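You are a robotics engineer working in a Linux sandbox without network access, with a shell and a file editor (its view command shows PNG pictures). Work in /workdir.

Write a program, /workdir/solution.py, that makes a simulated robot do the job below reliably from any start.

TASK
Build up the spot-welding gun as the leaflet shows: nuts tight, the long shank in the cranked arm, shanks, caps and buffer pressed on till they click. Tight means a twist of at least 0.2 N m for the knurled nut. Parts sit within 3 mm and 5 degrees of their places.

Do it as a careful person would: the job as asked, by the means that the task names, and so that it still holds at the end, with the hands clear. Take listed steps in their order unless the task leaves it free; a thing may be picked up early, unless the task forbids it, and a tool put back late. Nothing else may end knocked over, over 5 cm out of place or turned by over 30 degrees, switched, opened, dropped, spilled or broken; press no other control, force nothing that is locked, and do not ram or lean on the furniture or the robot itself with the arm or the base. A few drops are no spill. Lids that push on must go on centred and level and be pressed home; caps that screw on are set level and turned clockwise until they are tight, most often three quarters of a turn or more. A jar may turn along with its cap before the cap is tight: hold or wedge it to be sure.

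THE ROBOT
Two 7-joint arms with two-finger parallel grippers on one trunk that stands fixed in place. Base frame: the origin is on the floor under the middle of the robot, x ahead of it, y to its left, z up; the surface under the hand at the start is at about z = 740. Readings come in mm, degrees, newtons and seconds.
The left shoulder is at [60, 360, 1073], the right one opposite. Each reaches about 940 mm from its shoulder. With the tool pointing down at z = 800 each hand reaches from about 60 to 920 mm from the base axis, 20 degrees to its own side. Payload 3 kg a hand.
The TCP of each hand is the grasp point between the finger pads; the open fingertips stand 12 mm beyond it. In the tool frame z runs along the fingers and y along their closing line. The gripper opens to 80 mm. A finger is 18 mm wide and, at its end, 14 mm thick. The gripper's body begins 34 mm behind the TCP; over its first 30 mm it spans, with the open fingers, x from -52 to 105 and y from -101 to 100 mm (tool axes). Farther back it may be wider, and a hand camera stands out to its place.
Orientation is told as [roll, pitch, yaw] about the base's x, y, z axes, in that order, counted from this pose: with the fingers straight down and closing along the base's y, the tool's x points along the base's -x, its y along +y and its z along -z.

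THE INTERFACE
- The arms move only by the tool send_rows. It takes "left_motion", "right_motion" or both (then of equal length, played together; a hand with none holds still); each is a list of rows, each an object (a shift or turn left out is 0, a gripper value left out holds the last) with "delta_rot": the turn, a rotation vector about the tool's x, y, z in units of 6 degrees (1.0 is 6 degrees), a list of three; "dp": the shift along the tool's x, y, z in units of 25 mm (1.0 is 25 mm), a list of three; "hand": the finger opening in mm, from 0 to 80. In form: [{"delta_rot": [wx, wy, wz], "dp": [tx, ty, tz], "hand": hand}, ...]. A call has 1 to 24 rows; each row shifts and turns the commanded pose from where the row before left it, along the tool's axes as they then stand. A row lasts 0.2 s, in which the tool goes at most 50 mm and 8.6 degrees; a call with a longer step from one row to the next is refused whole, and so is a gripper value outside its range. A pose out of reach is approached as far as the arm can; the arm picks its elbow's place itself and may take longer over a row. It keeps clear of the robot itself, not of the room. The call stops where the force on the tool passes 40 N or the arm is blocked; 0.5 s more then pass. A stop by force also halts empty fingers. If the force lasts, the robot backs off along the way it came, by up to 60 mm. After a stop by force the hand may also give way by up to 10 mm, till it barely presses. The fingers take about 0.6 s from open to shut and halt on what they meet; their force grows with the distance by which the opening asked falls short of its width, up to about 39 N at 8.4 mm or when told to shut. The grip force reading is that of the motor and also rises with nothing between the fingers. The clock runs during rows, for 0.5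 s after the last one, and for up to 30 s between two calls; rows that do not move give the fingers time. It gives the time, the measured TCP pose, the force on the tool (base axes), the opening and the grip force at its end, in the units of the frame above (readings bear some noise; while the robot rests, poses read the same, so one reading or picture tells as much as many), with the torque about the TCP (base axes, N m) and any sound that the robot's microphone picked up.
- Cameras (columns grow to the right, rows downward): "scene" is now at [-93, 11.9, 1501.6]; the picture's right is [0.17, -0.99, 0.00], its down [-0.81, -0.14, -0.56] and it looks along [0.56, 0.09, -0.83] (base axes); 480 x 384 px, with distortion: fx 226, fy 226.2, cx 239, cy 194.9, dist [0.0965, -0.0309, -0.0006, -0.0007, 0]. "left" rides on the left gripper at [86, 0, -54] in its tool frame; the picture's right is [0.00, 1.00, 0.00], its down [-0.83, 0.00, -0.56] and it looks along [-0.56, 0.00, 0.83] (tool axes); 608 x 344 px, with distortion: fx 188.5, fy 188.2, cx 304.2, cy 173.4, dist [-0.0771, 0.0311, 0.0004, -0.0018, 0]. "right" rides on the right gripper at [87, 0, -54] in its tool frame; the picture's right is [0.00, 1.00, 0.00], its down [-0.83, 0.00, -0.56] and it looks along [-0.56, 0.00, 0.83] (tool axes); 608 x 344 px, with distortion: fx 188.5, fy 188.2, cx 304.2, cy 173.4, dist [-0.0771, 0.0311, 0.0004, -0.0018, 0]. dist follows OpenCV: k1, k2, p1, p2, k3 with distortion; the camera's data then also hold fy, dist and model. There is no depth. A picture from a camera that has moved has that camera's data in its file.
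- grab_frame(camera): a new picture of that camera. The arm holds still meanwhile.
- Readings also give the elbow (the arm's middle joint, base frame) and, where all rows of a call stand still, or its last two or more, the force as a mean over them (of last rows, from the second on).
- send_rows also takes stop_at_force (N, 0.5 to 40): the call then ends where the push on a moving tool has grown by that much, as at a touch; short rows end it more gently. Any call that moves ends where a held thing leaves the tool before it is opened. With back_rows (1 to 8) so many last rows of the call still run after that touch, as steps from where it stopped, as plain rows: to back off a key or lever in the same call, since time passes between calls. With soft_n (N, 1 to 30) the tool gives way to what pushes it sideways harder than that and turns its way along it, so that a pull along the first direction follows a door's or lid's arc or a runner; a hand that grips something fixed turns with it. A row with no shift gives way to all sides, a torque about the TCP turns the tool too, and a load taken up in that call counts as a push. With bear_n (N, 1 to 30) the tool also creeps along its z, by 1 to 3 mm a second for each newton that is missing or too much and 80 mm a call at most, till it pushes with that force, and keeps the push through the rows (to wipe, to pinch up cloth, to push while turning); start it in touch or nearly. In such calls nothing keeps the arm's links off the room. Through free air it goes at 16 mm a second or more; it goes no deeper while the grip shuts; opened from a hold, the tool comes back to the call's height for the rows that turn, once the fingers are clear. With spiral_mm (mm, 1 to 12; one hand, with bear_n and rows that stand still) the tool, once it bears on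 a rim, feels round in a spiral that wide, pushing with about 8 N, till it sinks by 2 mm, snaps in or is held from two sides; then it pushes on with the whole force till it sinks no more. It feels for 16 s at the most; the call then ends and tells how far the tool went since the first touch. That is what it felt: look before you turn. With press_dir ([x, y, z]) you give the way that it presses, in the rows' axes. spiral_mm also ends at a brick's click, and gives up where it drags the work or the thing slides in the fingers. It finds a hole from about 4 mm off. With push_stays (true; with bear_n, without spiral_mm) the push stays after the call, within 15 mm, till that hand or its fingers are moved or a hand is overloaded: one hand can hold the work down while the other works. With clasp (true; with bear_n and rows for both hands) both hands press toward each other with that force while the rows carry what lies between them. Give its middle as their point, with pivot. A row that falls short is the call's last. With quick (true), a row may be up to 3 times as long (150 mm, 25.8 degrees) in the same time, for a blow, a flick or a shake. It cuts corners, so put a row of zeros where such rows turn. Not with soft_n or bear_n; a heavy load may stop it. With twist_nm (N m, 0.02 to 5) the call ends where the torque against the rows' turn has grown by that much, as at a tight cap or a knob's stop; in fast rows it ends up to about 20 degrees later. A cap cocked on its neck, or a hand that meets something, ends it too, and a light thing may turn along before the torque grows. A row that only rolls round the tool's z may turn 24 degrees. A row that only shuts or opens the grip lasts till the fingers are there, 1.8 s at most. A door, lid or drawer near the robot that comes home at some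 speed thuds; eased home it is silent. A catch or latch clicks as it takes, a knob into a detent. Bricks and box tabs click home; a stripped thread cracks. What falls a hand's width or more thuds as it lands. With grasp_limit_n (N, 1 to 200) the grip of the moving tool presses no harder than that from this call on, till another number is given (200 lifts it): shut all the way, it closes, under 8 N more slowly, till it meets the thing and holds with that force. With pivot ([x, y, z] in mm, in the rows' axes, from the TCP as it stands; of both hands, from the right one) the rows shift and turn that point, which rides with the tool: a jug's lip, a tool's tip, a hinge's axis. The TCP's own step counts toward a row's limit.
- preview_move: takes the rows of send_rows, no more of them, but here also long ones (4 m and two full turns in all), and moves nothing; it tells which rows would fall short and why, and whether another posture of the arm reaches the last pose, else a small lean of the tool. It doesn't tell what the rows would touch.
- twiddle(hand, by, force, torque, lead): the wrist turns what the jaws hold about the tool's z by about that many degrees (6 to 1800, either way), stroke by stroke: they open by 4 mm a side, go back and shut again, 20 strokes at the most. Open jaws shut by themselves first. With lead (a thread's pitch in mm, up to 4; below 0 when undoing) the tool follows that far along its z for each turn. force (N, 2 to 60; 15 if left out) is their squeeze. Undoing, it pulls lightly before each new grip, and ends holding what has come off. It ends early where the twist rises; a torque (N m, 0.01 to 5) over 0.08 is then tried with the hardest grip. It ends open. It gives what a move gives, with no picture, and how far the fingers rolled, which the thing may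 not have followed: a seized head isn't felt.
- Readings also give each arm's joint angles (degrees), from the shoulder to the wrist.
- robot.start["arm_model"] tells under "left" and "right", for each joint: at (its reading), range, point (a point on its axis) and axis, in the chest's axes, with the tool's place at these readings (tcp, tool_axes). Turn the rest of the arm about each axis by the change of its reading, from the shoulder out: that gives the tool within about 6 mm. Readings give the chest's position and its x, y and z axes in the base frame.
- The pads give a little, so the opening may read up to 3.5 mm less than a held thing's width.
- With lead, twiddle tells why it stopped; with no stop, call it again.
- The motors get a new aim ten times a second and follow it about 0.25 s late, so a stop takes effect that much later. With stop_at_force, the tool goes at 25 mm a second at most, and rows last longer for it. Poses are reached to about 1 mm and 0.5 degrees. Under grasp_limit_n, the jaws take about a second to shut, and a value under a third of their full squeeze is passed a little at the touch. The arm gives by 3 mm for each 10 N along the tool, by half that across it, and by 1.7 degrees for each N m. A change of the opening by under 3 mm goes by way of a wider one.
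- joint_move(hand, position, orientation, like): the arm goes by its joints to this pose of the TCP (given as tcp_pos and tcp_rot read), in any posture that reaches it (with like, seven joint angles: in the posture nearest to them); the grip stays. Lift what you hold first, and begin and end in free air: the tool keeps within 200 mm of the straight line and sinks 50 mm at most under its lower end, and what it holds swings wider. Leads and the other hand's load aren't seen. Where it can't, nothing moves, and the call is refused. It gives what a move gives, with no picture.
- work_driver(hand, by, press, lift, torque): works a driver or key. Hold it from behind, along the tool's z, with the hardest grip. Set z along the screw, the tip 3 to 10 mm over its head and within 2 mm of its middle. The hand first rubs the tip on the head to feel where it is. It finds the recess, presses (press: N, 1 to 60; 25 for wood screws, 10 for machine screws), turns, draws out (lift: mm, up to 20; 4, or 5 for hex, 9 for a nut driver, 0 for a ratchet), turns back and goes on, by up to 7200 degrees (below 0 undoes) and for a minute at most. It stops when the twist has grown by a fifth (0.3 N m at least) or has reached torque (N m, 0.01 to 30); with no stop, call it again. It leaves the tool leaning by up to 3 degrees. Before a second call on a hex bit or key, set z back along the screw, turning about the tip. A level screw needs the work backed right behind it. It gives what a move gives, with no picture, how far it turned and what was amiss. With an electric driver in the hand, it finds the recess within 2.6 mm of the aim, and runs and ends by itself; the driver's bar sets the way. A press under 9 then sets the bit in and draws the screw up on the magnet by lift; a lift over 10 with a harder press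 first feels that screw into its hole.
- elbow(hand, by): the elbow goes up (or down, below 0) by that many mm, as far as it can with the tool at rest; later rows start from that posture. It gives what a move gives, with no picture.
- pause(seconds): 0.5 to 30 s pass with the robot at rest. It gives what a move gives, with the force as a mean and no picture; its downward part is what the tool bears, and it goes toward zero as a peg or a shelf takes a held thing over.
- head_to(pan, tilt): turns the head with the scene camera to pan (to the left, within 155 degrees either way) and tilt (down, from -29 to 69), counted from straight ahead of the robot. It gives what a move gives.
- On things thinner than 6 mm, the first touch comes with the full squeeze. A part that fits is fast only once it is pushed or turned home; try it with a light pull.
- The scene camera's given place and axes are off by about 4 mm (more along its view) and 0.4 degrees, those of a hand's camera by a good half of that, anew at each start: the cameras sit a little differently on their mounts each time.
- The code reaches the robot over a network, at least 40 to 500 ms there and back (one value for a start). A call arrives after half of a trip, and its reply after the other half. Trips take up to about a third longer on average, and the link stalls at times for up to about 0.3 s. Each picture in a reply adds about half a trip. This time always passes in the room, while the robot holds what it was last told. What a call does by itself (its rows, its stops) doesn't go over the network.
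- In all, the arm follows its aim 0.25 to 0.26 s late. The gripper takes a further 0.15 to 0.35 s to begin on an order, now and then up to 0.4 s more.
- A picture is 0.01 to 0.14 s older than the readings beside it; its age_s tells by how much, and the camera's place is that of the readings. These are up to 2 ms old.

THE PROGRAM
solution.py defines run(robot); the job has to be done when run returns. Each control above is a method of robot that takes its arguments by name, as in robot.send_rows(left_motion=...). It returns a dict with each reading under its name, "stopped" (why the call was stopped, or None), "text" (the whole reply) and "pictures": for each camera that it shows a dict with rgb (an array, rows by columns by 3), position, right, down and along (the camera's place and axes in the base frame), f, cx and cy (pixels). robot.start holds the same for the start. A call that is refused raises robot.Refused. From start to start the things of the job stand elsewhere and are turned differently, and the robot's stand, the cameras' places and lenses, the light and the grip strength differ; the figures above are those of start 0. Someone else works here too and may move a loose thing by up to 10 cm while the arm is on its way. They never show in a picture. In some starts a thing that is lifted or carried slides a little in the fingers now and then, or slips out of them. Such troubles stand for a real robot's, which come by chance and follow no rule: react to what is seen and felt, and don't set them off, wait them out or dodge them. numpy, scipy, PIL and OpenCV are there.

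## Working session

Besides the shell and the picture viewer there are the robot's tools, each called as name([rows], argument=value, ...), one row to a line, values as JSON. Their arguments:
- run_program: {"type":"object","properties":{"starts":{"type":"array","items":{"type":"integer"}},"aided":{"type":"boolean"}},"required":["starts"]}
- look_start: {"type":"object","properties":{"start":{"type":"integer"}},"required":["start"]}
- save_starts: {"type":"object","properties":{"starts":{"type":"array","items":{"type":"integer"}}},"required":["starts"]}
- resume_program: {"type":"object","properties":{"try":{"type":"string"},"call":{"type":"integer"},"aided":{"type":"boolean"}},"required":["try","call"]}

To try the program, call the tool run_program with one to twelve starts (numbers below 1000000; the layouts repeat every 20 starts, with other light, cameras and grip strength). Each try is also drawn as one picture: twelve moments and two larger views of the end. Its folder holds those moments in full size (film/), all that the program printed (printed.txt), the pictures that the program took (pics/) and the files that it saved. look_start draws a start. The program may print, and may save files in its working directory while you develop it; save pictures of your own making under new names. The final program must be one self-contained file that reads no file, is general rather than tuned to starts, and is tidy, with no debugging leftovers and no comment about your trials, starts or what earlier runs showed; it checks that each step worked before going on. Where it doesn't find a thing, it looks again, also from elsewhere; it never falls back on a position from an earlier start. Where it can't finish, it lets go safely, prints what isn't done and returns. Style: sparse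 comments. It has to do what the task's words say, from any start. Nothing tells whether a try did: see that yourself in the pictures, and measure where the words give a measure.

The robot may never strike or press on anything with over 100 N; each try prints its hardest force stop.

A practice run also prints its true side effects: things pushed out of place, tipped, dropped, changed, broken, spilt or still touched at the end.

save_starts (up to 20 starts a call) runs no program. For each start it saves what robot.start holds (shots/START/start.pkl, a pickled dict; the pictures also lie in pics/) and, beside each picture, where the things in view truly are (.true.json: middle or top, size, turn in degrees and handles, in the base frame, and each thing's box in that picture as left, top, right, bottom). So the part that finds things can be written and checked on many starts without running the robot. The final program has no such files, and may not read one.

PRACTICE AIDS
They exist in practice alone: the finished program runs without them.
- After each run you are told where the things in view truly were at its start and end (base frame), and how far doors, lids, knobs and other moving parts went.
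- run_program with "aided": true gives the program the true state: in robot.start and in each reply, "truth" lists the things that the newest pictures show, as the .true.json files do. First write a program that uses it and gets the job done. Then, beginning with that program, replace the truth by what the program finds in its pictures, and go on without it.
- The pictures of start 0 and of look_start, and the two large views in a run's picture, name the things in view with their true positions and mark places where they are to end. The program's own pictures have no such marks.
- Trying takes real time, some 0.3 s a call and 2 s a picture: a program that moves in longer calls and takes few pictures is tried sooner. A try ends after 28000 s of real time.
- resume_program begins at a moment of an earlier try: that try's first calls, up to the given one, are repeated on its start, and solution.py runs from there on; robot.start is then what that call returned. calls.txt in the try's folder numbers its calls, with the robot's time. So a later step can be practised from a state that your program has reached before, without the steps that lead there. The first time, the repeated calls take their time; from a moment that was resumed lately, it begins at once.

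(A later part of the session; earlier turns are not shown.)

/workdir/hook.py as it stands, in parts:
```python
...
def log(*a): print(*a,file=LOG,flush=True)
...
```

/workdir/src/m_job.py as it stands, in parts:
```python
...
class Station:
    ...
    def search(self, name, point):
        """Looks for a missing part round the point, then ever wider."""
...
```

```bash
cd /workdir && python lg.py 022 | grep -v -e '!search' -e '!review' -e '!seen' -e 'relay R./0 y.* short shank' -e '!set_down' -e 'SURVEY' -e 'STEP 20' -e '!shake' | cut -c1-170; grep -n "40 N\|passed" runs/022_*/log.txt | cut -c1-330
```

```text
== 022_start100
STEP 0 straight arm t79.0 pic20
 !push failed calls 20 at [-1.0 0.0 9.2] drop 0 misses  [] pitch 0
STEP 6 cranked arm t552.6 pic45
 !hold p48 1.12/0.68 [0.5 -2.6 -0.1] [-0.2 0.3 -5.7]  <T[0.1 0.1 -1.0] t0 y1>
STEP 7 large bush t612.5 pic52
 !push calls 33 at [0.7 -0.4 3.2] drop 3 misses [1.3 -0.6] [] pitch 10
STEP 8 small bush t680.7 pic56
 !push calls 15 at [0.6 -0.5 3.4] drop 3 misses [0.6 -0.4] [] pitch 0
STEP 10 side plate t797.5 pic66
 choose 8.2 drag right [-60.0 0.0] True side plate [331.4 109.8 744.6] t0 <T[-0.4 1.2 0.4] t0 y0> 1s
STEP 13 shunt t1213.9 pic82
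 !push calls 26 at [-0.2 1.1 2.6] drop 0 misses [-0.1 -0.2] [] pitch 2
 !hold p86 0.54/0.74 [-11.9 0.0 3.1] [4.1 1.7 -13.7]  <T[-8.3 -5.6 14.1] t16 y-11>
 !not true [2.0 23.3 1.7]
 !push calls 36 at [-1.3 -1.4 2.6] drop 0 misses [-0.3 0.1] [1.0 -0.5] [0.9 1.2] [] pitch 0
 !not true [-0.4 -2.0 2.0]
STEP 15 nut t1648.8 pic105
END calls 1345 pics 136 sim 2203.2 real 2608 cpu 48 MB 271
== 022_start101
STEP 0 straight arm t81.2 pic20
 !push failed calls 44 at [-1.0 -1.3 19.7] drop 0 misses [-1.2 -0.8] [0.0 -0.7] [-0.6 0.4] [1.6 0.4] [0.5 1.3] [] pitch 9
 !hold p24 0.89/0.79 [-0.3 0.3 3.0] [1.8 16.7 0.2]  <T[0.5 0.6 0.1] t19 y-0>
 !bring failed gap 15.5
 !push failed calls 81 at [-1.0 -2.0 20.4] drop 0 misses [-0.9 -0.4] [1.8 0.3] [-0.1 -0.0] [1.9 -0.1] [0.6 1.5] [1.7 -0.6] [0.6 1.6] [2.2 0.4] [-0.5 -1.1] [0.6 0.6] [1.8 
 !hold p31 0.87/0.84 [0.1 0.0 3.1] [-1.0 -18.3 -0.1]  <T[0.6 -0.4 -0.7] t18 y0>
 !bring failed gap 15.5
 !push calls 34 at [-1.3 -1.4 0.5] drop 0 misses [0.0 -0.2] [-0.2 1.0] [] pitch 1
STEP 1 clamp plate t422.8 pic39
 !push calls 50 at [1.4 -1.2 -0.0] drop 0 misses [1.0 -0.3] [0.5 -0.8] [-0.7 1.4] [-1.4 -0.5] [0.6 1.9] [] pitch 0
STEP 6 cranked arm t792.2 pic58
 !hold p61 1.11/0.64 [0.7 -3.6 5.2] [-0.1 0.1 -8.6]  <T[-0.4 0.7 -0.2] t0 y0>
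STEP 13 shunt t1334.8 pic91
 !hold p95 0.97/0.77 [1.0 1.2 -10.0] [9.9 -6.4 0.1]  <T[0.5 0.4 -0.9] t11 y-0>
 !not true [-0.9 0.9 4.1]
 !hold p102 0.84/0.73 [-0.7 -1.0 -6.9] [-9.0 -4.0 1.1]  <T[1.7 2.2 2.9] t14 y1>
 !not true [-0.5 -1.4 12.9]
 !push calls 34 at [-1.4 -0.5 1.5] drop 0 misses [-0.3 0.0] [-0.5 -0.7] [0.3 1.2] [0.6 0.8] [] pitch 0
 !hold p109 1.03/0.76 [-0.2 0.0 -2.7] [3.1 3.7 -0.4]  <T[0.1 0.2 -1.5] t4 y-0>
 !not true [0.4 0.2 7.2]
 !push calls 43 at [-1.7 -0.2 3.0] drop 0 misses [-0.5 -0.1] [0.1 -0.1] [0.5 0.7] [0.0 -0.9] [0.8 -0.6] [] pitch 0
 !hold p116 0.88/0.72 [-1.4 -1.0 -6.8] [-9.5 -6.9 2.3]  <T[1.1 1.2 1.1] t14 y3>
 !not true [-2.6 -2.2 18.1]
STEP 16 short shank t2053.6 pic134
STEP 18 cap t2191.4 pic145
 !reseat short shank 4:15.3 15:15.1 rock9 ['snap', 'pop']
 !reseat short shank 4:15.6 15:15.5 rock6 ['snap', 'pop', 'snap']
END calls 1713 pics 161 sim 2552.9 real 2962 cpu 60 MB 276
== 022_start102
STEP 7 large bush t601.4 pic49
 choose 39.9 relay R38/0 y-180 large bush [685.0 144.9 752.5] t180 <T[-0.0 0.1 -0.5] t180> 3s
 !push calls 35 at [-0.6 -0.6 4.0] drop 3 misses [-0.0 -0.5] [] pitch 33
STEP 9 pin t795.5 pic63
 !hold p67 0.20/0.72 [0.0 0.0 0.0] [0.0 0.0 0.0]  <T[88.2 53.7 -95.4] t78>
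 !push failed calls 1 at [0.1 -0.1 37.2] drop 0 misses  [] pitch 0
 choose 24.3 drag left [-25.8 178.1] True pin [695.4 86.9 746.4] t76 <T[-0.4 -0.9 0.6] t78> 1s
 choose 19.1 relay L17/0 y-264 pin [670.5 265.7 747.4] t79 <T[-0.5 -0.7 -0.4] t78> 2s
STEP 10 side plate t1079.7 pic87
 choose 7.6 drag left [-55.4 23.0] True side plate [375.7 69.9 744.6] t0 <T[0.3 0.1 0.4] t0 y-0> 1s
STEP 16 short shank t1904.1 pic118
STEP 18 cap t2050.9 pic129
 !reseat short shank 4:15.6 15:15.0 rock9 ['snap', 'pop']
 !reseat short shank 4:15.7 15:14.9 rock9 ['snap', 'pop']
 !reseat short shank 4:15.5* 15:14.9 ['snap', 'pop', 'snap']
END calls 1432 pics 146 sim 2486.0 real 2758 cpu 66 MB 271
== 022_start103
STEP 1 clamp plate t167.6 pic25
 !push calls 26 at [3.1 -0.2 -0.1] drop 0 misses [-0.2 -0.1] [] pitch 11
STEP 5 sleeve t499.3 pic40
STEP 7 large bush t634.1 pic51
 choose 34.2 relay R-36/0 y89 large bush [646.0 -196.2 752.4] t180 <T[-0.0 0.2 -0.4] t180> 3s
 choose 10.2 relay R0/-10 y-236 large bush [345.1 106.6 751.7] t73 <T[-0.1 0.4 -0.7] t73> 2s
STEP 16 short shank t1651.0 pic102
STEP 18 cap t1827.1 pic114
 !reseat short shank 4:15.6 15:15.2 rock9 ['snap', 'pop']
 !reseat short shank 4:15.6 15:15.2 rock8 ['snap', 'pop', 'snap', 'pop']
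END calls 1280 pics 129 sim 2165.3 real 2538 cpu 55 MB 271
== 022_start104
STEP 0 straight arm t77.3 pic20
STEP 5 sleeve t487.1 pic45
STEP 7 large bush t611.3 pic56
 !push calls 29 at [-0.3 0.2 20.0] drop 3 misses [0.2 0.2] [0.1 0.2] [] pitch 0
STEP 18 cap t1645.2 pic107
 !reseat short shank 4:15.5 15:15.2 rock9 ['snap', 'pop']
 !reseat short shank 4:15.2 15:15.2 rock9 ['snap', 'pop']
 !reseat short shank 4:15.2 15:15.1 rock9 ['snap', 'pop']
END calls 1325 pics 125 sim 2116.1 real 2601 cpu 45 MB 271
== 022_start105
STEP 0 straight arm t84.1 pic20
STEP 1 clamp plate t209.0 pic30
 !push calls 26 at [1.6 -0.4 0.3] drop 0 misses [0.6 0.2] [] pitch 0
STEP 7 large bush t646.0 pic54
 choose 9.0 relay L31/0 y-89 large bush [527.0 3.1 751.8] t73 <T[-1.0 -0.1 -0.8] t73> 2s
STEP 13 shunt t1205.7 pic86
 !hold p89 1.36/0.68 [-1.5 -0.7 -2.3] [-2.5 -1.2 1.6]  <T[-1.0 1.3 -2.1] t1 y-1>
STEP 19 cap t1772.5 pic112
 !reseat long shank 4:15.4 15:15.1 ['snap', 'pop', 'snap']
END calls 1207 pics 123 sim 1995.0 real 2283 cpu 47 MB 272
== 022_start106
STEP 7 large bush t542.5 pic49
 !travel failed left [546.4 88.7 879.5] [540.7 60.3 878.1] stopped in row 13 (left hand): the held thing left the tool; the commanded pose is now the measured one
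 !bring failed gap 0.0
 !rival large bush [423.2 -97.9 754.1] t91 <T[1.8 -1.1 -2.1] t72> 2 gain 0.09 t73
 choose 23.6 relay L12/0 y-148 large bush [425.1 -100.9 750.9] t73 <T[-0.1 1.9 1.1] t72> 4s
 !push calls 30 at [0.7 -0.2 20.0] drop 3 misses [0.5 -0.5] [0.4 -0.5] [] pitch 34
STEP 9 pin t770.1 pic77
 !hold p82 0.67/0.78 [-0.2 -0.1 7.6] [-0.0 -0.2 0.0]  <T[-0.4 0.2 -0.6] t1>
STEP 10 side plate t844.9 pic83
 choose 7.4 drag left [-42.4 42.4] True side plate [374.0 133.6 745.8] t0 <T[-0.0 0.4 -0.8] t0 y-0> 1s
STEP 12 nut t1088.8 pic95
 !travel failed left [532.3 21.9 865.5] [281.4 -39.7 840.4] None
 !bring failed gap 0.0
 !travel failed left [535.3 15.5 866.9] [325.2 -172.8 772.6] stopped in row 2 (left hand): the held thing left the tool; the commanded pose is now the measured one
 !bring failed gap 0.0
STEP 14 nut t1462.2 pic155
 !travel failed right [501.4 42.8 855.3] [720.4 -200.0 970.0] None
 !bring failed gap 5.9
 choose 35.9 relay R-31/0 y74 nut [752.0 -179.1 747.1] t180 <T[0.0 0.1 -0.1] t180> 4s
STEP 15 nut t1702.1 pic169
END calls 1226 pics 213 sim 1867.6 real 2114 cpu 77 MB 324
== 022_start107
STEP 5 sleeve t491.1 pic40
 choose 34.4 relay L-12/-3 y4 sleeve [863.2 141.5 749.7] t89 <T[-1.2 4.5 -0.7] t90> 3s
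 !take failed
 choose 30.9 relay L-11/-5 y6 sleeve [862.1 146.3 749.6] t89 <T[-0.1 -0.3 -0.6] t90> 3s
 choose 8.8 relay R-25/0 y2 sleeve [550.5 151.4 749.6] t89 <T[-0.5 0.6 -0.6] t90> 2s
 !rival sleeve [546.6 152.4 754.6] t179 <T[-0.6 0.6 0.4] t180> 3 gain 0.04 t0
STEP 7 large bush t772.5 pic70
 !push calls 28 at [-0.1 -0.0 21.0] drop 3 misses [0.3 -0.1] [0.1 -0.0] [] pitch 0
STEP 13 shunt t1355.9 pic101
 !hold p104 1.65/0.65 [-2.1 1.4 -1.1] [0.7 0.2 -2.7]  <T[-0.2 0.6 -1.1] t0 y0>
STEP 15 nut t1587.0 pic110
 choose 11.5 relay R40/0 y-178 nut [897.3 -89.4 746.8] t0 <T[-0.3 0.4 0.2] t0> 2s
STEP 18 cap t1906.4 pic127
 !rival cap [660.3 -122.8 755.7] t89 <T[-0.3 1.8 0.3] t90> 1 gain 0.05 t0
 !reseat short shank 4:15.5 15:15.4 ['snap', 'pop', 'snap']
STEP 19 cap t2028.0 pic131
 !not true [0.0 -0.2 7.8]
 !not true [-0.2 0.4 7.8]
 !reseat long shank 4:15.7 15:15.3 rock1 ['snap', 'pop', 'snap']
END calls 1384 pics 151 sim 2341.2 real 2703 cpu 74 MB 271
== 022_start108
 !rival cap [515.5 -153.1 756.3] t89 4 gain 0.15 t89
STEP 5 sleeve t438.2 pic40
STEP 7 large bush t571.0 pic51
 choose 7.6 relay R-9/0 y-267 large bush [647.3 2.1 751.8] t73 <T[-0.3 -0.1 -0.8] t73> 2s
STEP 10 side plate t792.1 pic71
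 choose 7.4 drag left [-60.0 0.0] True side plate [474.9 232.8 746.1] t0 <T[0.1 0.2 -1.1] t0 y-0> 1s
STEP 16 short shank t1534.7 pic102
STEP 19 cap t1750.3 pic118
 !reseat long shank 4:15.4 15:15.0 ['snap', 'pop', 'snap']
END calls 1196 pics 127 sim 1902.3 real 2261 cpu 50 MB 272
== 022_start109
STEP 0 straight arm t72.6 pic20
 !push calls 29 at [0.3 -0.7 0.7] drop 0 misses [0.0 0.6] [] pitch 0
STEP 7 large bush t606.9 pic54
 !push calls 28 at [0.1 0.2 20.6] drop 3 misses [0.6 0.4] [0.6 -0.1] [] pitch 1
STEP 9 pin t761.9 pic70
 !travel failed left [609.2 82.9 862.9] [348.4 -137.6 910.0] stopped in row 4 (left hand): the held thing left the tool; the commanded pose is now the measured one
 !bring failed gap 0.0
STEP 10 side plate t857.8 pic81
 choose 8.4 drag right [-83.1 34.4] True side plate [387.4 94.6 745.0] t0 <T[-0.4 0.4 -0.0] t0 y-0> 1s
 choose 8.6 drag right [-63.6 63.6] True side plate [384.6 96.9 745.0] t0 <T[-0.6 -0.9 0.0] t0 y-0> 1s
 choose 7.7 drag right [-55.4 23.0] True side plate [375.8 108.4 745.0] t0 <T[0.2 -0.4 -0.0] t0 y-0> 1s
 !hold p96 1.05/0.84 [-0.7 -0.0 2.6] [0.3 -1.6 0.1]  <T[-0.2 -1.1 -0.0] t1 y-0>
STEP 16 short shank t1725.7 pic120
STEP 18 cap t1860.6 pic131
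 !reseat short shank 4:15.5 15:15.2 ['snap', 'pop', 'snap', 'pop']
 !reseat short shank 4:15.7 15:14.9 rock9 ['snap', 'pop', 'snap', 'pop']
 !reseat short shank 4:15.6 15:15.0 rock7 ['snap', 'pop', 'snap', 'pop', 'snap']
STEP 19 cap t2127.6 pic137
 !reseat long shank 4:15.4 15:15.1 ['snap', 'pop', 'snap']
END calls 1504 pics 146 sim 2284.8 real 2744 cpu 57 MB 272
== 022_start110
STEP 0 straight arm t93.6 pic20
STEP 7 large bush t679.0 pic54
 choose 5.7 relay R0/0 y15 large bush [740.0 -125.0 752.2] t0 <T[-0.0 1.0 -0.2] t0> 2s
 !travel failed right [424.8 150.2 790.5] [464.8 131.1 874.3] stopped in row 12 (right hand): the held thing left the tool; the commanded pose is now the measured one
STEP 10 side plate t919.0 pic74
 choose 8.1 drag right [-60.0 0.0] True side plate [493.0 162.0 745.5] t0 <T[0.0 0.0 -0.5] t0 y0> 1s
 !travel failed left [646.3 208.2 862.5] [435.3 164.9 839.7] None
 !bring failed gap 0.0
STEP 13 shunt t1367.7 pic95
 choose 7.0 drag left [-17.2 41.6] True shunt [688.1 441.2 748.0] t0 <T[-0.1 -0.2 -1.0] t0 y0> 1s
 !push calls 22 at [0.6 -1.5 2.4] drop 0 misses [-0.2 0.5] [] pitch 1
 !hold p103 0.66/0.70 [-9.5 -0.4 4.7] [-0.1 3.0 -11.3]  <T[-7.1 -4.3 11.8] t13 y-11>
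 !not true [1.1 15.9 1.0]
STEP 14 nut t1542.6 pic111
 !travel failed left [587.8 188.7 853.5] [466.5 -217.4 875.0] None
 !bring failed gap 4.4
 !unwind left [44.2 41.3 13.2 88.4 -11.1 51.8 1.1]
STEP 16 short shank t1959.1 pic127
STEP 18 cap t2143.3 pic139
 !reseat short shank 4:15.6 15:15.4 rock9 ['snap', 'pop']
 !reseat short shank 4:15.4 15:15.5 ['snap', 'pop', 'snap']
STEP 19 cap t2359.8 pic144
 !reseat long shank 4:15.4 15:15.1 ['snap', 'pop', 'snap']
END calls 1471 pics 153 sim 2540.9 real 2856 cpu 59 MB 272
== 022_start111
STEP 12 nut t912.0 pic73
STEP 16 short shank t1430.5 pic95
STEP 18 cap t1584.8 pic108
 !rival cap [383.3 -204.9 755.3] t89 1 gain 0.04 t89
 !reseat short shank 4:15.5 15:15.6 rock9 ['snap', 'pop']
 !reseat short shank 4:15.5* 15:15.7 ['snap', 'pop', 'snap']
STEP 19 cap t1736.4 pic113
 !reseat long shank 4:15.1* 15:15.1 ['snap', 'pop', 'snap']
END calls 1249 pics 122 sim 1854.4 real 2267 cpu 45 MB 272
runs/022_start100/log.txt:1528:    [986] l 13 {'twist_nm': 0.15} t1586.2 [442.7 52.5 822.5] r[0.2 -0.1 30.9] F[-1.5 -0.8 0.4] M[0.02 -0.04 -0.01] gap 24.1 gf 20.9 q[36 18 3 139 -3 24 72] {'stopped': 'stopped in row 3 (left hand): the force on the tool passed its limit at 40 N (the readings are from after the stop); the commanded
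runs/022_start105/log.txt:1391:    [932] l 13  t1546.9 [579.1 250.5 822.2] r[-0.2 0.0 -73.1] F[-0.5 0.2 0.7] M[0.02 0.01 0.01] gap 33.9 gf 0.1 q[-43 38 53 127 -50 39 -28] {'stopped': 'stopped in row 8 (left hand): the force on the tool passed its limit at 40 N (the readings are from after the stop); the commanded pose is now the
runs/022_start111/log.txt:1221:    [808] l 1  t1185.5 [440.6 101.7 822.2] r[-0.3 -0.1 -161.1] F[0.2 0.1 -0.2] M[0.02 -0.01 -0.04] gap 34.3 gf 0.0 q[-7 19 36 143 -28 24 -107] {'stopped': 'stopped in row 1 (left hand): the force on the tool passed its limit at 40 N (the readings are from after the stop); the commanded pose is now 
runs/022_start111/log.txt:1360:    [921] l 13  t1371.9 [530.0 202.9 822.4] r[-0.4 0.0 -99.0] F[0.3 0.5 0.8] M[-0.02 0.02 -0.03] gap 33.7 gf 0.0 q[-20 23 35 136 -29 28 -60] {'stopped': 'stopped in row 7 (left hand): the force on the tool passed its limit at 40 N (the readings are from after the stop); the commanded pose is now th
```

```bash
cd /workdir && python lg.py 022_start106 12 v | cut -c1-250 | grep -v 'gap 80\|pic ' | head -90
```

```text
STEP 12 nut t1088.8 pic95
 choose 0.2 fit L0/0 y-59 nut [280.8 -40.9 748.1] t0 <T[0.2 0.9 -1.1] t0> 0s
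    [742] l 20  t1094.0 [279.9 -39.9 801.1] r[0.0 0.0 -59.9] F[0.0 0.1 0.3] M[0.02 -0.02 -0.02] gap 38.9 gf 0.0 q[29 20 27 144 -28 20 21] 
  approach p96 q0.79 off [0.7 -0.3 -0.1] 0.0  <T[-0.5 1.2 -1.0] t0>
    [744] l 7 {'stop_at_force': 6} t1096.3 [281.0 -40.2 774.8] r[0.0 0.0 -59.8] F[0.4 -0.5 0.8] M[0.01 -0.03 0.02] gap 38.9 gf 0.2 q[33 25 22 142 -32 17 25] 
    [745] l 1  t1097.1 [280.5 -40.0 775.1] r[0.1 -0.1 -59.8] F[0.8 0.1 -0.1] M[0.02 0.01 0.01] gap 38.9 gf 0.0 q[33 25 22 142 -33 17 25] 
    [746] l 8 {'stop_at_force': 5} t1099.3 [280.4 -39.8 756.4] r[0.1 -0.1 -59.8] F[0.0 0.5 0.2] M[0.0 -0.02 -0.01] gap 38.9 gf 0.0 q[36 28 19 141 -35 15 27] 
    [747] l 2  t1100.7 [280.4 -39.8 756.2] r[0.0 -0.1 -59.8] F[-0.5 1.0 -1.0] M[0.01 -0.02 -0.02] gap 24.0 gf 45.0 q[36 28 19 141 -35 15 27] 
    [749] l 4 {'stop_at_force': 16} t1102.2 [280.1 -39.9 765.2] r[0.0 -0.1 -59.8] F[-0.3 -0.4 -1.2] M[0.0 0.02 0.02] gap 24.0 gf 44.9 q[35 26 20 142 -34 16 26] 
  take gap 24.0/25.2 q0.71  <T[-0.2 0.9 -0.5] t0>
    [750] l 4  t1103.6 [280.6 -38.4 840.1] r[0.0 -0.1 -59.8] F[0.1 0.1 0.3] M[0.0 0.0 0.02] gap 0.0 gf 34.5 q[24 14 34 146 -18 24 14] 
 !travel failed left [532.3 21.9 865.5] [281.4 -39.7 840.4] None
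 !bring failed gap 0.0
 !search nut [281.4 -39.7 775.0]
    [751] l 3  t1104.8 [290.0 -58.8 879.4] r[0.1 0.3 -61.3] F[-0.7 -0.8 0.2] M[0.01 0.0 0.01] gap 79.9 gf 0.0 q[22 10 38 141 -12 32 8] {'heard': 'thud thud'}
    [753] l 11  t1107.7 [303.5 -34.2 879.1] r[-0.3 -0.3 13.9] F[-0.2 -0.3 -0.9] M[0.01 0.04 0.0] gap 79.9 gf 0.0 q[29 6 29 145 -7 29 77] 
    [755] l 20  t1112.4 [264.0 -54.4 878.4] r[-0.1 0.0 -136.2] F[0.6 -0.1 0.6] M[0.01 0.01 0.01] gap 79.9 gf 0.1 q[12 9 50 144 -14 30 -63] 
 !review 3 last p100 forgot [] found [] missing ['nut']
    [757] l 4  t1114.3 [381.4 -51.6 895.7] r[-0.2 0.0 -122.2] F[-1.4 0.4 -0.5] M[-0.01 -0.03 0.0] gap 79.9 gf 0.0 q[10 15 41 132 -17 37 -58] 
    [759] l 6  t1116.2 [316.8 51.4 897.7] r[-0.2 -0.2 -85.0] F[0.0 -0.5 -0.3] M[0.01 0.0 0.01] gap 79.9 gf 0.1 q[9 -8 43 156 11 30 -43] 
    [761] l 5  t1117.9 [196.8 12.7 898.4] r[0.2 -0.1 -68.4] F[0.1 -0.9 -0.5] M[0.0 0.01 0.0] gap 79.9 gf 0.2 q[21 -16 52 160 24 32 -17] 
  elbow sag 74
    [763] l elbow {'by': 200} t1119.3 [197.4 12.4 898.6] r[0.1 -0.1 -68.5] F[-0.1 -0.6 -0.1] M[-0.03 0.03 0.0] gap 79.9 gf 0.2 q[34 -13 37 160 15 30 -11] 
    [764] l 5  t1120.9 [202.1 -112.1 895.7] r[0.3 0.2 -38.1] F[-0.3 -1.0 -0.2] M[0.01 -0.02 -0.01] gap 79.9 gf 0.1 q[31 10 41 138 -12 35 44] 
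    [766] l 7  t1123.0 [331.1 -142.5 896.3] r[0.1 0.1 8.7] F[-0.1 -0.8 -0.2] M[0.02 -0.01 -0.02] gap 79.9 gf 0.2 q[35 20 27 122 -14 40 80] 
 !review 8 last p105 forgot [] found [] missing ['nut']
    [768] l 15  t1127.3 [637.1 321.6 900.4] r[-0.3 -0.1 -4.2] F[-0.2 0.1 -0.2] M[0.02 -0.02 0.0] gap 79.9 gf 0.0 q[-9 19 13 121 -6 40 4] 
    [770] l 7  t1129.4 [621.5 540.4 908.8] r[0.2 0.1 17.5] F[-1.1 0.1 -0.1] M[0.04 -0.02 -0.01] gap 79.9 gf 0.0 q[-23 19 5 118 -3 43 2] 
    [772] l 7  t1131.5 [393.0 557.5 906.7] r[0.0 -0.3 30.8] F[-0.2 0.5 0.2] M[-0.03 0.04 -0.03] gap 79.9 gf 0.1 q[-29 -10 -2 158 0 31 0] 
    [774] l 7  t1133.8 [437.7 337.1 894.8] r[-0.2 15.3 -3.8] F[0.1 -0.1 1.0] M[-0.02 0.0 0.0] gap 79.9 gf 0.1 q[-11 -3 14 149 1 49 -1] 
    [776] l 7  t1135.9 [337.5 130.0 900.0] r[0.1 0.0 -39.8] F[0.2 -0.4 -0.8] M[0.01 0.02 0.0] gap 79.9 gf 0.1 q[13 -14 29 163 14 31 -10] 
    [778] l 10  t1138.6 [507.6 124.5 875.0] r[0.1 0.2 29.8] F[-1.0 0.4 -0.9] M[-0.01 0.01 -0.03] gap 79.9 gf 0.1 q[0 13 27 136 -11 32 65] 
    [780] l 17  t1142.8 [523.0 54.2 897.8] r[0.1 0.2 -97.2] F[0.1 0.1 0.2] M[-0.01 0.02 0.0] gap 79.9 gf 0.1 q[-13 23 47 125 -25 42 -46] 
  elbow sag 83
    [782] l elbow {'by': 200} t1144.0 [523.4 53.5 897.4] r[0.0 0.2 -97.0] F[-0.1 -0.6 -0.7] M[0.02 0.02 -0.01] gap 79.9 gf 0.1 q[-4 20 38 125 -19 40 -50] 
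    [783] l 12  t1146.9 [524.5 152.0 883.1] r[0.2 0.3 176.7] F[-0.3 0.2 0.2] M[0.0 0.01 -0.03] gap 79.9 gf 0.1 q[-30 19 53 135 -26 36 -141] 
  elbow sag 82
    [785] l elbow {'by': 200} t1148.1 [524.8 152.3 882.7] r[0.2 0.2 176.9] F[-0.7 0.3 0.3] M[-0.01 0.0 0.0] gap 79.9 gf 0.1 q[-22 16 45 135 -20 34 -145] 
    [786] l 23  t1153.3 [311.6 542.9 1040.1] r[0.0 0.0 -10.5] F[0.5 -0.5 -0.6] M[0.01 0.03 0.02] gap 79.9 gf 0.2 q[-60 -46 24 161 19 64 -62] 
    [787] r 19  t1157.7 [700.7 -148.0 890.7] r[-0.3 0.3 18.0] F[-0.7 -0.3 0.0] M[-0.02 -0.03 -0.02] gap 79.6 gf 0.0 q[11 34 8 97 -6 49 4] 
    [789] r 7  t1160.6 [676.7 -360.4 898.8] r[0.3 -0.1 0.4] F[0.0 0.7 0.4] M[-0.01 0.01 0.02] gap 79.6 gf 0.0 q[-2 24 2 112 -1 43 0] 
    [791] r 7  t1162.7 [467.2 -390.6 901.0] r[0.1 -0.2 -4.2] F[-0.1 0.0 0.7] M[0.02 0.0 -0.02] gap 79.6 gf 0.1 q[-5 -5 0 155 0 31 0] 
    [793] r 6  t1165.3 [501.5 -238.4 861.6] r[0.1 0.2 15.3] F[-0.4 -0.1 -0.4] M[-0.02 0.01 -0.01] gap 79.6 gf 0.1 q[5 8 10 146 -3 27 2] 
    [795] r 6  t1167.3 [357.7 -333.6 878.9] r[-0.1 29.9 5.1] F[0.9 -0.4 0.0] M[0.02 0.02 0.01] gap 79.6 gf 0.0 q[0 -4 5 154 0 60 0] 
    [797] r 6  t1169.2 [351.9 -144.5 883.4] r[-0.1 15.1 36.5] F[-0.6 0.2 0.8] M[0.02 0.02 0.01] gap 79.6 gf 0.0 q[16 -4 20 152 2 46 -1] 
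    [799] r 5  t1170.9 [358.4 -7.3 891.7] r[-0.2 0.2 49.7] F[0.3 -0.5 0.2] M[0.06 -0.01 -0.02] gap 79.6 gf 0.1 q[23 4 26 145 -4 32 3] 
    [801] r 9  t1173.6 [497.9 24.4 879.5] r[0.4 -0.1 -11.8] F[-0.2 0.0 0.0] M[0.01 -0.01 -0.02] gap 79.6 gf 0.2 q[28 22 13 120 -8 38 58] 
    [803] r 15  t1177.5 [544.8 -78.6 907.7] r[0.1 0.0 99.1] F[-0.3 -0.5 -0.5] M[-0.02 0.01 -0.01] gap 79.6 gf 0.0 q[1 18 29 124 -13 41 -60] 
    [805] r 11  t1180.5 [523.3 -209.6 878.8] r[-0.1 -0.2 177.2] F[-0.7 -0.3 -1.0] M[0.01 0.04 -0.02] gap 79.6 gf 0.0 q[-24 12 41 140 -15 32 -149] 
 !review 26 last p123 forgot [] found [] missing ['nut']
    [807] r 22  t1187.9 [308.6 -537.9 1040.0] r[-0.1 -0.2 9.6] F[-0.1 -0.3 -0.2] M[0.0 0.01 0.01] gap 79.6 gf 0.1 q[-59 -47 23 162 19 64 -61] 
  elbow sag 102
    [808] l elbow {'by': 200} t1189.3 [311.8 543.0 1040.0] r[0.0 0.1 -10.2] F[-0.5 -0.2 -0.2] M[-0.02 -0.05 0.01] gap 79.9 gf 0.0 q[-37 -42 1 162 1 61 -47] 
    [809] l 13  t1192.5 [634.3 321.6 898.7] r[0.3 0.0 65.9] F[-0.2 -0.1 0.2] M[-0.06 -0.04 -0.01] gap 79.9 gf 0.0 q[-20 20 24 121 -13 41 79] 
    [811] l 7  t1194.6 [624.7 537.3 908.6] r[-0.2 0.3 87.6] F[-0.3 -0.8 0.1] M[0.01 -0.02 0.02] gap 79.9 gf 0.0 q[-33 20 16 118 -8 43 75] 
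    [813] l 7  t1196.7 [395.7 557.8 907.2] r[0.0 0.0 100.5] F[-0.1 -0.4 0.2] M[-0.03 0.04 -0.03] gap 79.9 gf 0.2 q[-40 -9 10 158 3 32 68] 
    [815] l 6  t1198.6 [411.9 379.9 895.1] r[0.1 14.9 66.5] F[0.6 0.3 0.6] M[-0.03 -0.01 0.0] gap 79.9 gf 0.0 q[-23 -10 17 159 24 42 40] 
    [817] l 8  t1201.0 [336.4 130.6 898.6] r[0.2 -0.2 30.2] F[0.7 0.0 -1.8] M[-0.04 0.03 0.01] gap 79.9 gf 0.0 q[-1 -17 46 162 23 32 54] 
  elbow sag 68
    [819] l elbow {'by': 200} t1202.3 [336.3 130.4 899.0] r[0.1 -0.1 30.2] F[0.9 0.6 -0.1] M[-0.01 -0.04 -0.01] gap 79.9 gf 0.0 q[13 -14 30 163 14 30 60] 
    [820] l 6  t1204.1 [505.6 125.5 875.2] r[0.1 0.4 39.5] F[-0.2 -0.3 0.1] M[0.0 0.01 0.02] gap 79.9 gf 0.1 q[3 13 24 136 -9 32 74] 
    [822] l 10  t1206.8 [538.3 64.6 897.1] r[0.0 0.0 -27.2] F[0.0 0.5 -0.3] M[-0.01 -0.03 -0.03] gap 79.9 gf 0.1 q[-1 20 33 124 -17 40 16] 
    [824] l 16  t1210.8 [527.6 137.9 883.9] r[0.3 0.1 -143.5] F[0.5 0.3 0.7] M[0.0 -0.01 -0.03] gap 79.9 gf 0.1 q[-27 20 51 133 -26 37 -100] 
  elbow sag 87
    [826] l elbow {'by': 200} t1212.0 [527.7 137.8 884.1] r[0.3 0.1 -143.5] F[-0.1 0.9 0.7] M[0.01 0.02 -0.01] gap 79.9 gf 0.1 q[-21 18 45 134 -21 36 -103] 
    [827] l 18  t1216.2 [310.1 539.3 1041.6] r[0.1 -0.3 -9.8] F[0.4 0.0 0.6] M[0.01 -0.01 0.03] gap 79.9 gf 0.1 q[-56 -46 20 162 16 63 -59] 
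  elbow sag 101
    [828] r elbow {'by': 200} t1217.5 [308.5 -538.0 1039.9] r[-0.1 -0.1 9.8] F[-0.7 -0.2 0.4] M[0.01 -0.01 -0.03] gap 79.6 gf 0.0 q[-39 -44 4 162 3 61 -48] 
    [829] r 19  t1222.0 [697.5 -147.1 890.1] r[0.1 -0.1 58.3] F[0.2 0.1 0.8] M[-0.02 -0.01 0.03] gap 79.6 gf 0.0 q[-3 36 24 98 -18 50 -29] 
    [831] r 7  t1224.8 [676.5 -359.4 899.9] r[-0.2 -0.1 69.9] F[0.1 -0.1 0.6] M[0.0 -0.01 0.02] gap 79.6 gf 0.0 q[-23 26 24 112 -15 44 -60] 
    [833] r 7  t1227.0 [466.8 -389.0 902.4] r[-0.3 0.2 65.9] F[0.6 0.2 -0.8] M[-0.03 -0.02 0.0] gap 79.6 gf 0.0 q[-30 -6 26 155 5 31 -73] 
    [835] r 6  t1229.8 [487.5 -226.5 863.5] r[0.2 0.0 85.8] F[0.1 -0.1 0.1] M[-0.03 -0.03 -0.01] gap 79.6 gf 0.1 q[-18 8 34 147 -9 27 -62] 
    [837] r 8  t1232.1 [332.5 -283.3 878.3] r[-0.2 29.9 45.0] F[0.8 -1.2 -0.2] M[-0.02 0.01 0.01] gap 79.6 gf 0.1 q[-17 -9 40 158 -7 56 -18] 
    [839] r 9  t1234.7 [304.8 -128.6 883.5] r[0.1 14.8 106.3] F[0.1 -0.9 0.7] M[0.03 0.05 -0.02] gap 79.6 gf 0.1 q[6 -14 44 162 -4 36 -54] 
    [841] r 5  t1236.4 [355.1 -6.6 889.0] r[0.3 0.2 119.7] F[-0.1 -0.3 -0.1] M[-0.02 0.03 0.0] gap 79.6 gf 0.1 q[6 6 43 145 -7 32 -64] 
    [843] r 9  t1238.9 [489.5 49.8 879.2] r[-0.1 -0.1 58.0] F[0.2 0.6 0.0] M[0.0 0.06 0.0] gap 79.6 gf 0.1 q[18 26 27 118 -17 41 -3] 
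    [845] r 15  t1242.6 [533.4 -88.9 908.5] r[0.0 0.0 169.4] F[0.2 -1.4 0.1] M[-0.03 -0.01 -0.04] gap 79.6 gf 0.2 q[-17 19 47 127 -22 41 -125] 
  elbow sag 75
    [847] r elbow {'by': 200} t1243.9 [533.3 -88.5 908.5] r[0.0 0.0 169.2] F[-0.1 0.2 0.2] M[-0.05 0.01 -0.01] gap 79.6 gf 0.0 q[-7 16 36 128 -15 40 -129] 
    [848] r 24  t1249.3 [559.4 -206.4 883.5] r[0.2 -0.1 -17.5] F[0.6 -0.9 0.1] M[-0.02 -0.01 0.02] gap 79.6 gf 0.2 q[10 13 7 133 -3 34 36] 
    [849] r 5  t1250.8 [559.8 -230.2 879.1] r[0.2 0.0 -53.3] F[-0.3 0.0 -0.3] M[0.02 0.01 0.0] gap 79.6 gf 0.1 q[13 13 2 134 0 33 68] 
 !review 44 last p141 forgot [] found [] missing ['nut']
 choose 0.2 fit L0/0 y-59 nut [323.7 -171.2 748.3] t0 <T[0.3 0.2 -1.3] t0> 0s
    [851] r 14  t1258.5 [310.1 -540.5 1039.2] r[0.2 -0.1 10.0] F[0.2 0.2 0.1] M[-0.02 0.01 0.0] gap 79.6 gf 0.0 q[-12 -46 -23 161 -18 64 -30] 
  elbow sag 86
    [852] l elbow {'by': 200} t1259.6 [310.0 539.0 1041.6] r[0.1 -0.1 -10.0] F[-0.2 -0.6 -0.3] M[0.01 0.01 0.0] gap 79.9 gf 0.1 q[-51 -45 15 162 12 62 -55] 
    [853] l 24  t1264.9 [389.8 -94.5 855.2] r[0.0 0.2 -55.1] F[0.1 0.4 0.7] M[-0.03 0.02 -0.03] gap 38.7 gf 0.1 q[7 32 47 123 -36 40 23] 
    [854] l 6  t1266.7 [321.1 -167.9 799.6] r[-0.1 0.0 -60.1] F[-0.2 0.0 0.1] M[0.0 0.03 -0.01] gap 38.7 gf 0.0 q[23 42 40 115 -43 39 31] 
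  approach p142 q0.78 off [0.6 0.3 -0.0] 0.0  <T[-0.3 -0.1 -1.2] t0>
    [856] l 7 {'stop_at_force': 6} t1269.0 [322.2 -168.0 772.9] r[-0.1 0.0 -60.1] F[0.5 0.1 1.2] M[0.02 -0.01 0.02] gap 38.7 gf 0.1 q[24 45 39 114 -46 38 33] 
```

```bash
cd /workdir && python - <<'E'
import glob,re,collections
C=collections.Counter()
for f in sorted(glob.glob('runs/02[0-2]_*/log.txt')):
    L=[l for l in open(f) if l.startswith('    [')]
    h=' '.join(re.findall(r"'heard': '([^']*)'",''.join(L)))
    print(f.split('/')[1][-6:],h.count('snap')-h.count('pop'),'thud',h.count('thud'),set(h.split())-{'snap','pop','thud'} or '',end=' | ')
    for l in L:
        m=re.search(r"'stopped': .(.*)",l)
        if m: C[re.sub(r'[\d.]+|left|right','#',m[1])[:120]]+=1
print()
for k,v in C.most_common(): print(v,k)
E
sed -n 1386,1396p runs/022_start105/log.txt | cut -c1-420;  sed -n 1218,1224p runs/022_start111/log.txt | cut -c1-420
```

```text
tart76 5 thud 0  | tart77 5 thud 0  | tart78 5 thud 0  | tart79 5 thud 0  | tart80 5 thud 0  | tart81 5 thud 0  | tart82 5 thud 0  | tart83 1 thud 0  | tart84 5 thud 0  | tart85 5 thud 0  | tart86 5 thud 0  | tart87 1 thud 0  | tart88 5 thud 0  | tart89 5 thud 0  | tart90 5 thud 0  | tart91 5 thud 0  | tart92 5 thud 0  | tart93 5 thud 0  | tart94 4 thud 0  | tart95 1 thud 0  | tart96 5 thud 0  | tart97 5 thud 0  | tart98 5 thud 0  | tart99 5 thud 0  | art100 5 thud 0  | art101 5 thud 0  | art102 5 thud 0  | art103 5 thud 0  | art104 5 thud 0  | art105 5 thud 0  | art106 1 thud 3  | art107 5 thud 0  | art108 5 thud 0  | art109 5 thud 1  | art110 5 thud 2  | art111 5 thud 0  | 
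352 stopped in row # (# hand): the torque grew by the amount asked; the commanded pose is now the measured one'}
209 stopped in row # (# hand): the force on the tool changed by as much as was asked; the commanded pose now lies on the row
26 stopped in row # (# hand): the force on the tool passed its limit at # N (the readings are from after the stop); the com
16 stopped in row # (# hand): the held thing # the tool; the commanded pose is now the measured one'}
1 stopped in row # (# hand): the held thing # the tool; the commanded pose is now the measured one' 'heard': 'thud'}
    [927] l 13  t1537.5 [579.7 251.5 824.4] r[0.0 0.3 83.3] F[0.5 0.7 0.1] M[-0.01 0.02 0.02] gap 33.8 gf 0.0 q[-17 25 26 130 -22 29 110] 
    [928] l 1  t1538.4 [579.5 251.3 823.0] r[0.0 0.2 82.7] F[0.5 -0.1 -0.5] M[-0.02 0.0 0.03] gap 33.8 gf 0.0 q[-17 25 26 130 -22 29 110] 
    [929] l 2  t1539.9 [579.5 251.2 823.0] r[0.0 0.2 82.8] F[-0.3 0.7 3.5] M[0.01 0.01 0.0] gap 24.1 gf 36.2 q[-16 25 26 130 -22 29 110] 
    [930] l 13 {'twist_nm': 0.15} t1543.2 [578.5 250.6 822.3] r[-0.1 -0.1 162.8] F[-3.2 -1.6 1.0] M[0.01 0.05 0.0] gap 24.1 gf 35.6 q[-55 52 66 126 -66 52 -143] 
    [931] l 1  t1544.8 [579.5 250.7 822.4] r[-0.1 -0.1 162.9] F[0.2 0.2 -0.8] M[0.0 -0.03 -0.02] gap 33.9 gf 0.0 q[-55 52 66 126 -66 52 -143] 
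    [932] l 13  t1546.9 [579.1 250.5 822.2] r[-0.2 0.0 -73.1] F[-0.5 0.2 0.7] M[0.02 0.01 0.01] gap 33.9 gf 0.1 q[-43 38 53 127 -50 39 -28] {'stopped': 'stopped in row 8 (left hand): the force on the tool passed its limit at 40 N (the readings are from after the stop); the commanded pose is now the measured one'}
    [933] l 3  t1548.2 [579.5 251.6 875.0] r[-0.1 0.0 -73.3] F[0.7 0.8 -0.5] M[-0.01 0.01 0.0] gap 33.9 gf 0.1 q[-50 32 61 129 -42 43 -33] 
  elbow sag 142
    [934] l elbow {'by': 200} t1550.1 [579.6 251.4 874.9] r[-0.2 -0.1 -73.3] F[0.2 -0.4 0.2] M[-0.02 -0.01 -0.01] gap 33.9 gf 0.0 q[-7 16 18 131 -9 34 -56] 
    [935] l 24  t1555.6 [579.4 250.7 844.6] r[0.0 0.1 82.9] F[-0.4 0.0 0.3] M[0.03 -0.03 0.0] gap 33.9 gf 0.1 q[16 19 -4 131 3 30 93] 
    [936] pic 100 left
    [805] l 1  t1179.4 [442.2 103.2 822.3] r[0.2 0.0 60.6] F[-0.4 -0.6 -0.2] M[0.03 0.03 0.01] gap 33.8 gf 0.1 q[36 14 -2 145 1 21 94] 
    [806] l 2  t1181.2 [442.5 103.1 822.5] r[0.0 0.1 60.7] F[3.0 -2.3 1.6] M[-0.01 -0.01 -0.01] gap 24.2 gf 26.2 q[36 14 -2 145 1 21 94] 
    [807] l 13 {'twist_nm': 0.15} t1184.5 [440.7 101.7 822.2] r[-0.3 0.0 -161.1] F[0.7 2.1 1.4] M[-0.01 -0.05 0.02] gap 24.2 gf 26.3 q[-7 19 36 143 -28 24 -107] {'stopped': 'stopped in row 12 (left hand): the torque grew by the amount asked; the commanded pose is now the measured one'}
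    [808] l 1  t1185.5 [440.6 101.7 822.2] r[-0.3 -0.1 -161.1] F[0.2 0.1 -0.2] M[0.02 -0.01 -0.04] gap 34.3 gf 0.0 q[-7 19 36 143 -28 24 -107] {'stopped': 'stopped in row 1 (left hand): the force on the tool passed its limit at 40 N (the readings are from after the stop); the commanded pose is now the measured one'}
    [809] l 10  t1188.1 [441.1 101.9 821.2] r[0.5 -0.1 61.5] F[-0.1 0.1 -1.5] M[-0.01 -0.01 -0.07] gap 36.3 gf 0.1 q[36 15 -2 144 1 22 95] 
    [810] l 1  t1188.9 [440.9 102.6 825.1] r[-0.1 -0.1 60.7] F[-0.6 0.9 -0.5] M[0.03 0.0 -0.03] gap 36.3 gf 0.1 q[36 14 -2 145 1 21 94] 
    [811] l 2  t1190.2 [442.0 102.2 825.8] r[-0.2 -0.2 60.8] F[1.2 1.6 2.9] M[0.04 -0.07 -0.04] gap 24.2 gf 44.1 q[36 14 -2 145 1 21 94] 
```

```bash
cd /workdir && export OMP_NUM_THREADS=1 PYTHONPATH=.:$PYTHONPATH && cat fake.py | head -80; (timeout 280 python mc.py 1000 100 > mc0.txt 2>&1 & timeout 280 python mc.py 1100 100 > mc1.txt 2>&1; wait); cat mc0.txt mc1.txt | wc -l; grep -h '\*\*' mc0.txt mc1.txt
```

```text
"a crude stand-in for the robot, to try the program's logic offline: python fake.py START [fault=step ...]"
from dry import *
import os
COL={'bench':(61,70,80),'steel':(120,120,120),'white':(215,215,215),'silver':(165,165,165),'grey':(105,105,105),'black':(30,30,30),'copper':(149,100,74),'brass':(139,120,66),'red':(136,50,50),'green':(55,90,56),None:(45,45,45)}
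BOR={'nut':[(0,0,4.9)],'washer':[(0,0,6.8)],'sleeve':[(0,0,6.6)],'large bush':[(0,0,6.4)],'small bush':[(0,0,4.5)],'side plate':[(-32,0,6.5),(32,0,6.5)],'cranked arm':[(0,0,9.6),(8,62,6.5)],'shunt':[(0,0,4.8),(-97.7,85.9,4.8)],'clamp plate':[(-22,0,3.8),(0,0,5),(22,0,3.8)],'straight arm':[(-22,0,3.8),(0,0,5),(22,0,3.8)]}
BOR={id(SHAPES[k]):v for k,v in BOR.items()}
class Fake:
    class Refused(Exception): pass
    def __init__(s,k,faults):
        s.b,_=bench_for(k); s.start=pickle.load(open(f'/workdir/shots/{k}/start.pkl','rb')); s.state={a:b for a,b in s.start.items() if a!='pictures'}
        s.T={a.name:a.pose for a in fake_arms(k)}; s.C=dict(s.T); s.F={h:0*Z for h in s.T}; s.clicked=False; s.held={}; s.faults=faults; s.turned=0; s.k=0; s.rays={}; s.cam={}; s.rng=np.random.default_rng(k)
        for n in s.T:
            v=View(s.start['pictures'][n]); s.cam[n]=inv(s.T[n])@v.T
    def seat(s): return s.b.seat(STEPS[s.k])
    def over(s,P):
        if s.k>19: return None
        l=(inv(s.seat())@P)[:3,3]
        return l[2] if norm(l[:2])<3 and -12<l[2]<STEPS[s.k].gates[0]+1 else None
    def contact(s,h,T,o):
        "the way out of a contact, in mm"
        p,H=s.held.get(h,(None,None)); st=STEPS[min(s.k,19)]
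        if p:
            z=s.over(T@H)
            if z is not None and 'twist_nm' not in o:
                lim=THREAD-s.turned/288 if st.fixing=='screw' else 1.5 if st.fixing=='click' and not s.clicked else 0
                if st.fixing=='click' and not s.clicked and (lim-z)*3.3>(10 if st.name=='cap' else 5): s.clicked=True; s.heard='snap'; lim=0
                return max(lim-z,0)*s.seat()[:3,2]
            return max(0,739.8-apply(T@H,p.shape.points)[:,2].min())*Z
        if s.state[h+'_finger_gap']<5:
            for q in s.b.loose():
                d=hand_bulk(0).clearance(part_bulk(q.name),inv(T)@q.pose) if norm(q.centre-T[:3,3])<90 else 9
                if d<0 and apply(T,(0,0,12))[2]>q.centre[2]+0.3*(q.centre[2]-q.floor): s.on=q; return -d*Z
            for q in s.b.parts:
                if q.step and q.step.fixing=='click':
                    L=apply(inv(q.pose)@T,level_grid(-9,9,0,14,12,1).reshape(-1,3).tolist()+level_grid(-9,9,0,14,6,1).reshape(-1,3).tolist()); top=q.shape.points[:,2].max(); L=L[(norm(L[:,:2])<4)&(L[:,2]>top-7)]
                    if len(L) and L[:,2].min()<top: return (top-L[:,2].min())*q.pose[:3,2]
        return 0*Z
    def joint_move(s,hand,position,orientation,like):
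        s.T[hand]=s.C[hand]=tool_pose(position,orientation[2]); return s.send_rows(**{hand+'_motion':[{'dp':[0,0,0],'delta_rot':[0,0,0]}]})
    def drop(s,p,d=(0,0,0)):
        t=angle_between(p.pose[:3,2],Z); r=min(RESTS.get(p.name,(0,)),key=lambda r:abs(r-t))
        if p.name in ROUND: p.pose=shift(p.centre*(1,1,0)+(0,0,740)+d)@standing(p.name,(r,heading(p.pose[:3,2])+90))
        else: p.pose=at(*(p.pose[:3,3]+d),heading(p.pose[:3,0]))
        p.pose=on_bench(p.shape,p.pose,max(s.b.levels_under(p.centre,p)))
    def fault(s,n):
        if s.faults.get(n)==s.k: s.faults.pop(n); print('FAULT',n); return True
    def send_rows(s,left_motion=None,right_motion=None,**o):
        h='left' if left_motion else 'right'; rows=left_motion or right_motion; stop=heard=None; assert 0<len(rows)<25
        for r in rows:
            d,w=25*np.array(r['dp']),6*np.array(r['delta_rot'])
            if norm(d)>50 or norm(w)>(24 if norm(w[:2])<1e-3 and norm(d)<1e-3 else 8.6): raise s.Refused(f'row {d} {w}')
        s.heard=None; F0=norm(s.F[h])
        for r in rows:
            d,w=25*np.array(r['dp']),6*np.array(r['delta_rot']); A=s.C[h]; B=A@shift(d)@turn(w); n=int(norm(d))+1; s.state['clock']+=0.2
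            for i in range(n):
                s.on=None; s.C[h]=between(A,B,(i+1)/n); out=s.contact(h,s.C[h],o); T=shift(out)@s.C[h]; s.F[h]=3.3*out; p,H=s.held.get(h,(None,None))
                if norm(s.F[h])-F0>o.get('stop_at_force',40): stop='touch'
                if p and norm(d)+norm(w)>0.01:
                    if 'twist_nm' in o:
                        if s.turned>2150+(25 if o['twist_nm']>.2 else 0): stop='twist'; s.turned+=1000*(o['twist_nm']>.2); break
                        s.turned+=w[2]/n
                    p.pose=T@H
                    if T[2,3]>800 and norm(p.centre[:2]-apply(s.b.gun,(0,-20,0))[:2])>210 and norm(d[:2])>5:
                        if s.fault('drop'): s.drop(p,(-15,10,0)); del s.held[h]; s.state[h+'_finger_gap']=0; stop='left'; s.T[h]=T; break
                    if T[2,3]>800 and norm(d[:2])>5 and s.fault('slide'): s.held[h]=p,shift(0,0,4)@H
                elif not p and s.state[h+'_finger_gap']<5:
                    if s.on and out[2]>0.5: s.on.pose=shift((T-s.T[h])[:3,3]*(1,1,0))@s.on.pose
                    elif not s.on:
                        for q in s.b.loose():
                            if norm(q.centre-T[:3,3])<50 and hand_bulk(0).clearance(part_bulk(q.name),inv(T)@q.pose)<0: q.pose=shift((T-s.T[h])[:3,3]*(1,1,0))@q.pose
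                s.T[h]=T
                if stop: break
            if stop: break
            if 'hand' in r:
                g=r['hand']; p,H=s.held.get(h,(None,None)); T=s.T[h]
                if p and g>s.state[h+'_finger_gap']+1:
                    del s.held[h]; z=s.over(p.pose); st=STEPS[s.k]
                    if z is None: s.drop(p)
                    elif st.fixing=='screw' and s.turned<3000: p.pose=s.seat()@shift(0,0,THREAD-s.turned/288)
                    else:
200
1000 10 side plate g[10, -65, 50] t37 **FAIL** 1s
1001 12 nut g[48, -21, 33] t90 **FAIL** 0s
1019 4 washer g[50, -24, 28] t17 **FAIL** 2s
1020 11 nut g[9, -58, 28] t0 **FAIL** 4s
1029 16 short shank g[-72, -76, 17] t89 **FAIL** 1s
1033 16 short shank g[-42, -69, 28] t90 **FAIL** 0s
1034 19 cap g[-158, 10, 8] t90 **FAIL** 1s
1041 18 cap g[-102, -66, 17] t90 drag 29.8 32 False | **FAIL** 2s
1045 16 short shank g[-146, -69, 17] t89 **FAIL** 1s
1047 11 nut g[70, -27, 28] t0 **FAIL** 4s
1048 14 nut g[43, -29, 28] t0 **FAIL** 4s
1055 15 nut g[-84, 15, 16] t179 drag 34.7 18 False | **FAIL** 4s
1056 18 cap g[-139, -81, 17] t90 **FAIL** 1s
1057 7 large bush g[62, -80, 45] t153 **FAIL** 1s
1059 9 pin g[41, 28, 28] t79 **FAIL** 1s
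1068 16 short shank g[-57, -74, 28] t89 drag 40.1 18 False | **FAIL** 2s
1069 19 cap g[-42, -21, 28] t89 **FAIL** 0s
1074 19 cap g[-105, 8, 17] t90 **FAIL** 1s
1076 7 large bush g[46, -26, 32] t72 **FAIL** 2s
1080 18 cap g[-73, -81, 17] t99 **FAIL** 2s
1082 13 shunt g[-62, -22, 23] t5 **FAIL** 1s
1088 11 nut g[24, -24, 33] t89 **FAIL** 2s
1093 14 nut g[27, 27, 28] t0 **FAIL** 5s
1096 19 cap g[-45, -10, 28] t90 **FAIL** 2s
1097 9 pin g[28, 0, 28] t79 **FAIL** 2s
1102 10 side plate g[6, -36, 49] t32 drag 22.6 15 True | **FAIL** 2s
1103 4 washer g[116, -13, 23] t0 **FAIL** 1s
1110 9 pin g[69, 25, 28] t79 **FAIL** 1s
1113 19 cap g[-159, -7, 8] t90 **FAIL** 2s
1116 18 cap g[-76, -66, 17] t90 **FAIL** 2s
1119 14 nut g[40, 37, 28] t0 **FAIL** 4s
1127 16 short shank g[-99, -78, 17] t89 drag 38.1 18 False | **FAIL** 2s
1135 14 nut g[32, 32, 28] t0 **FAIL** 4s
1152 4 washer g[22, -24, 23] t0 **FAIL** 1s
1154 9 pin g[-20, 51, 28] t79 **FAIL** 0s
1166 18 cap g[-80, -77, 17] t90 **FAIL** 1s
1170 3 buffer g[48, 46, 30] t0 **FAIL** 3s
1172 17 long shank g[-105, 7, 17] t89 drag 30.4 18 False | **FAIL** 2s
1187 16 short shank g[-121, -71, 17] t89 drag 26.8 32 False | **FAIL** 3s
1188 3 buffer g[47, 75, 42] t36 **FAIL** 3s
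1190 9 pin g[97, 25, 28] t79 drag 41.4 30 True | drag 35.6 18 False | **FAIL** 4s
1192 17 long shank g[-32, -23, 28] t89 **FAIL** 0s
```

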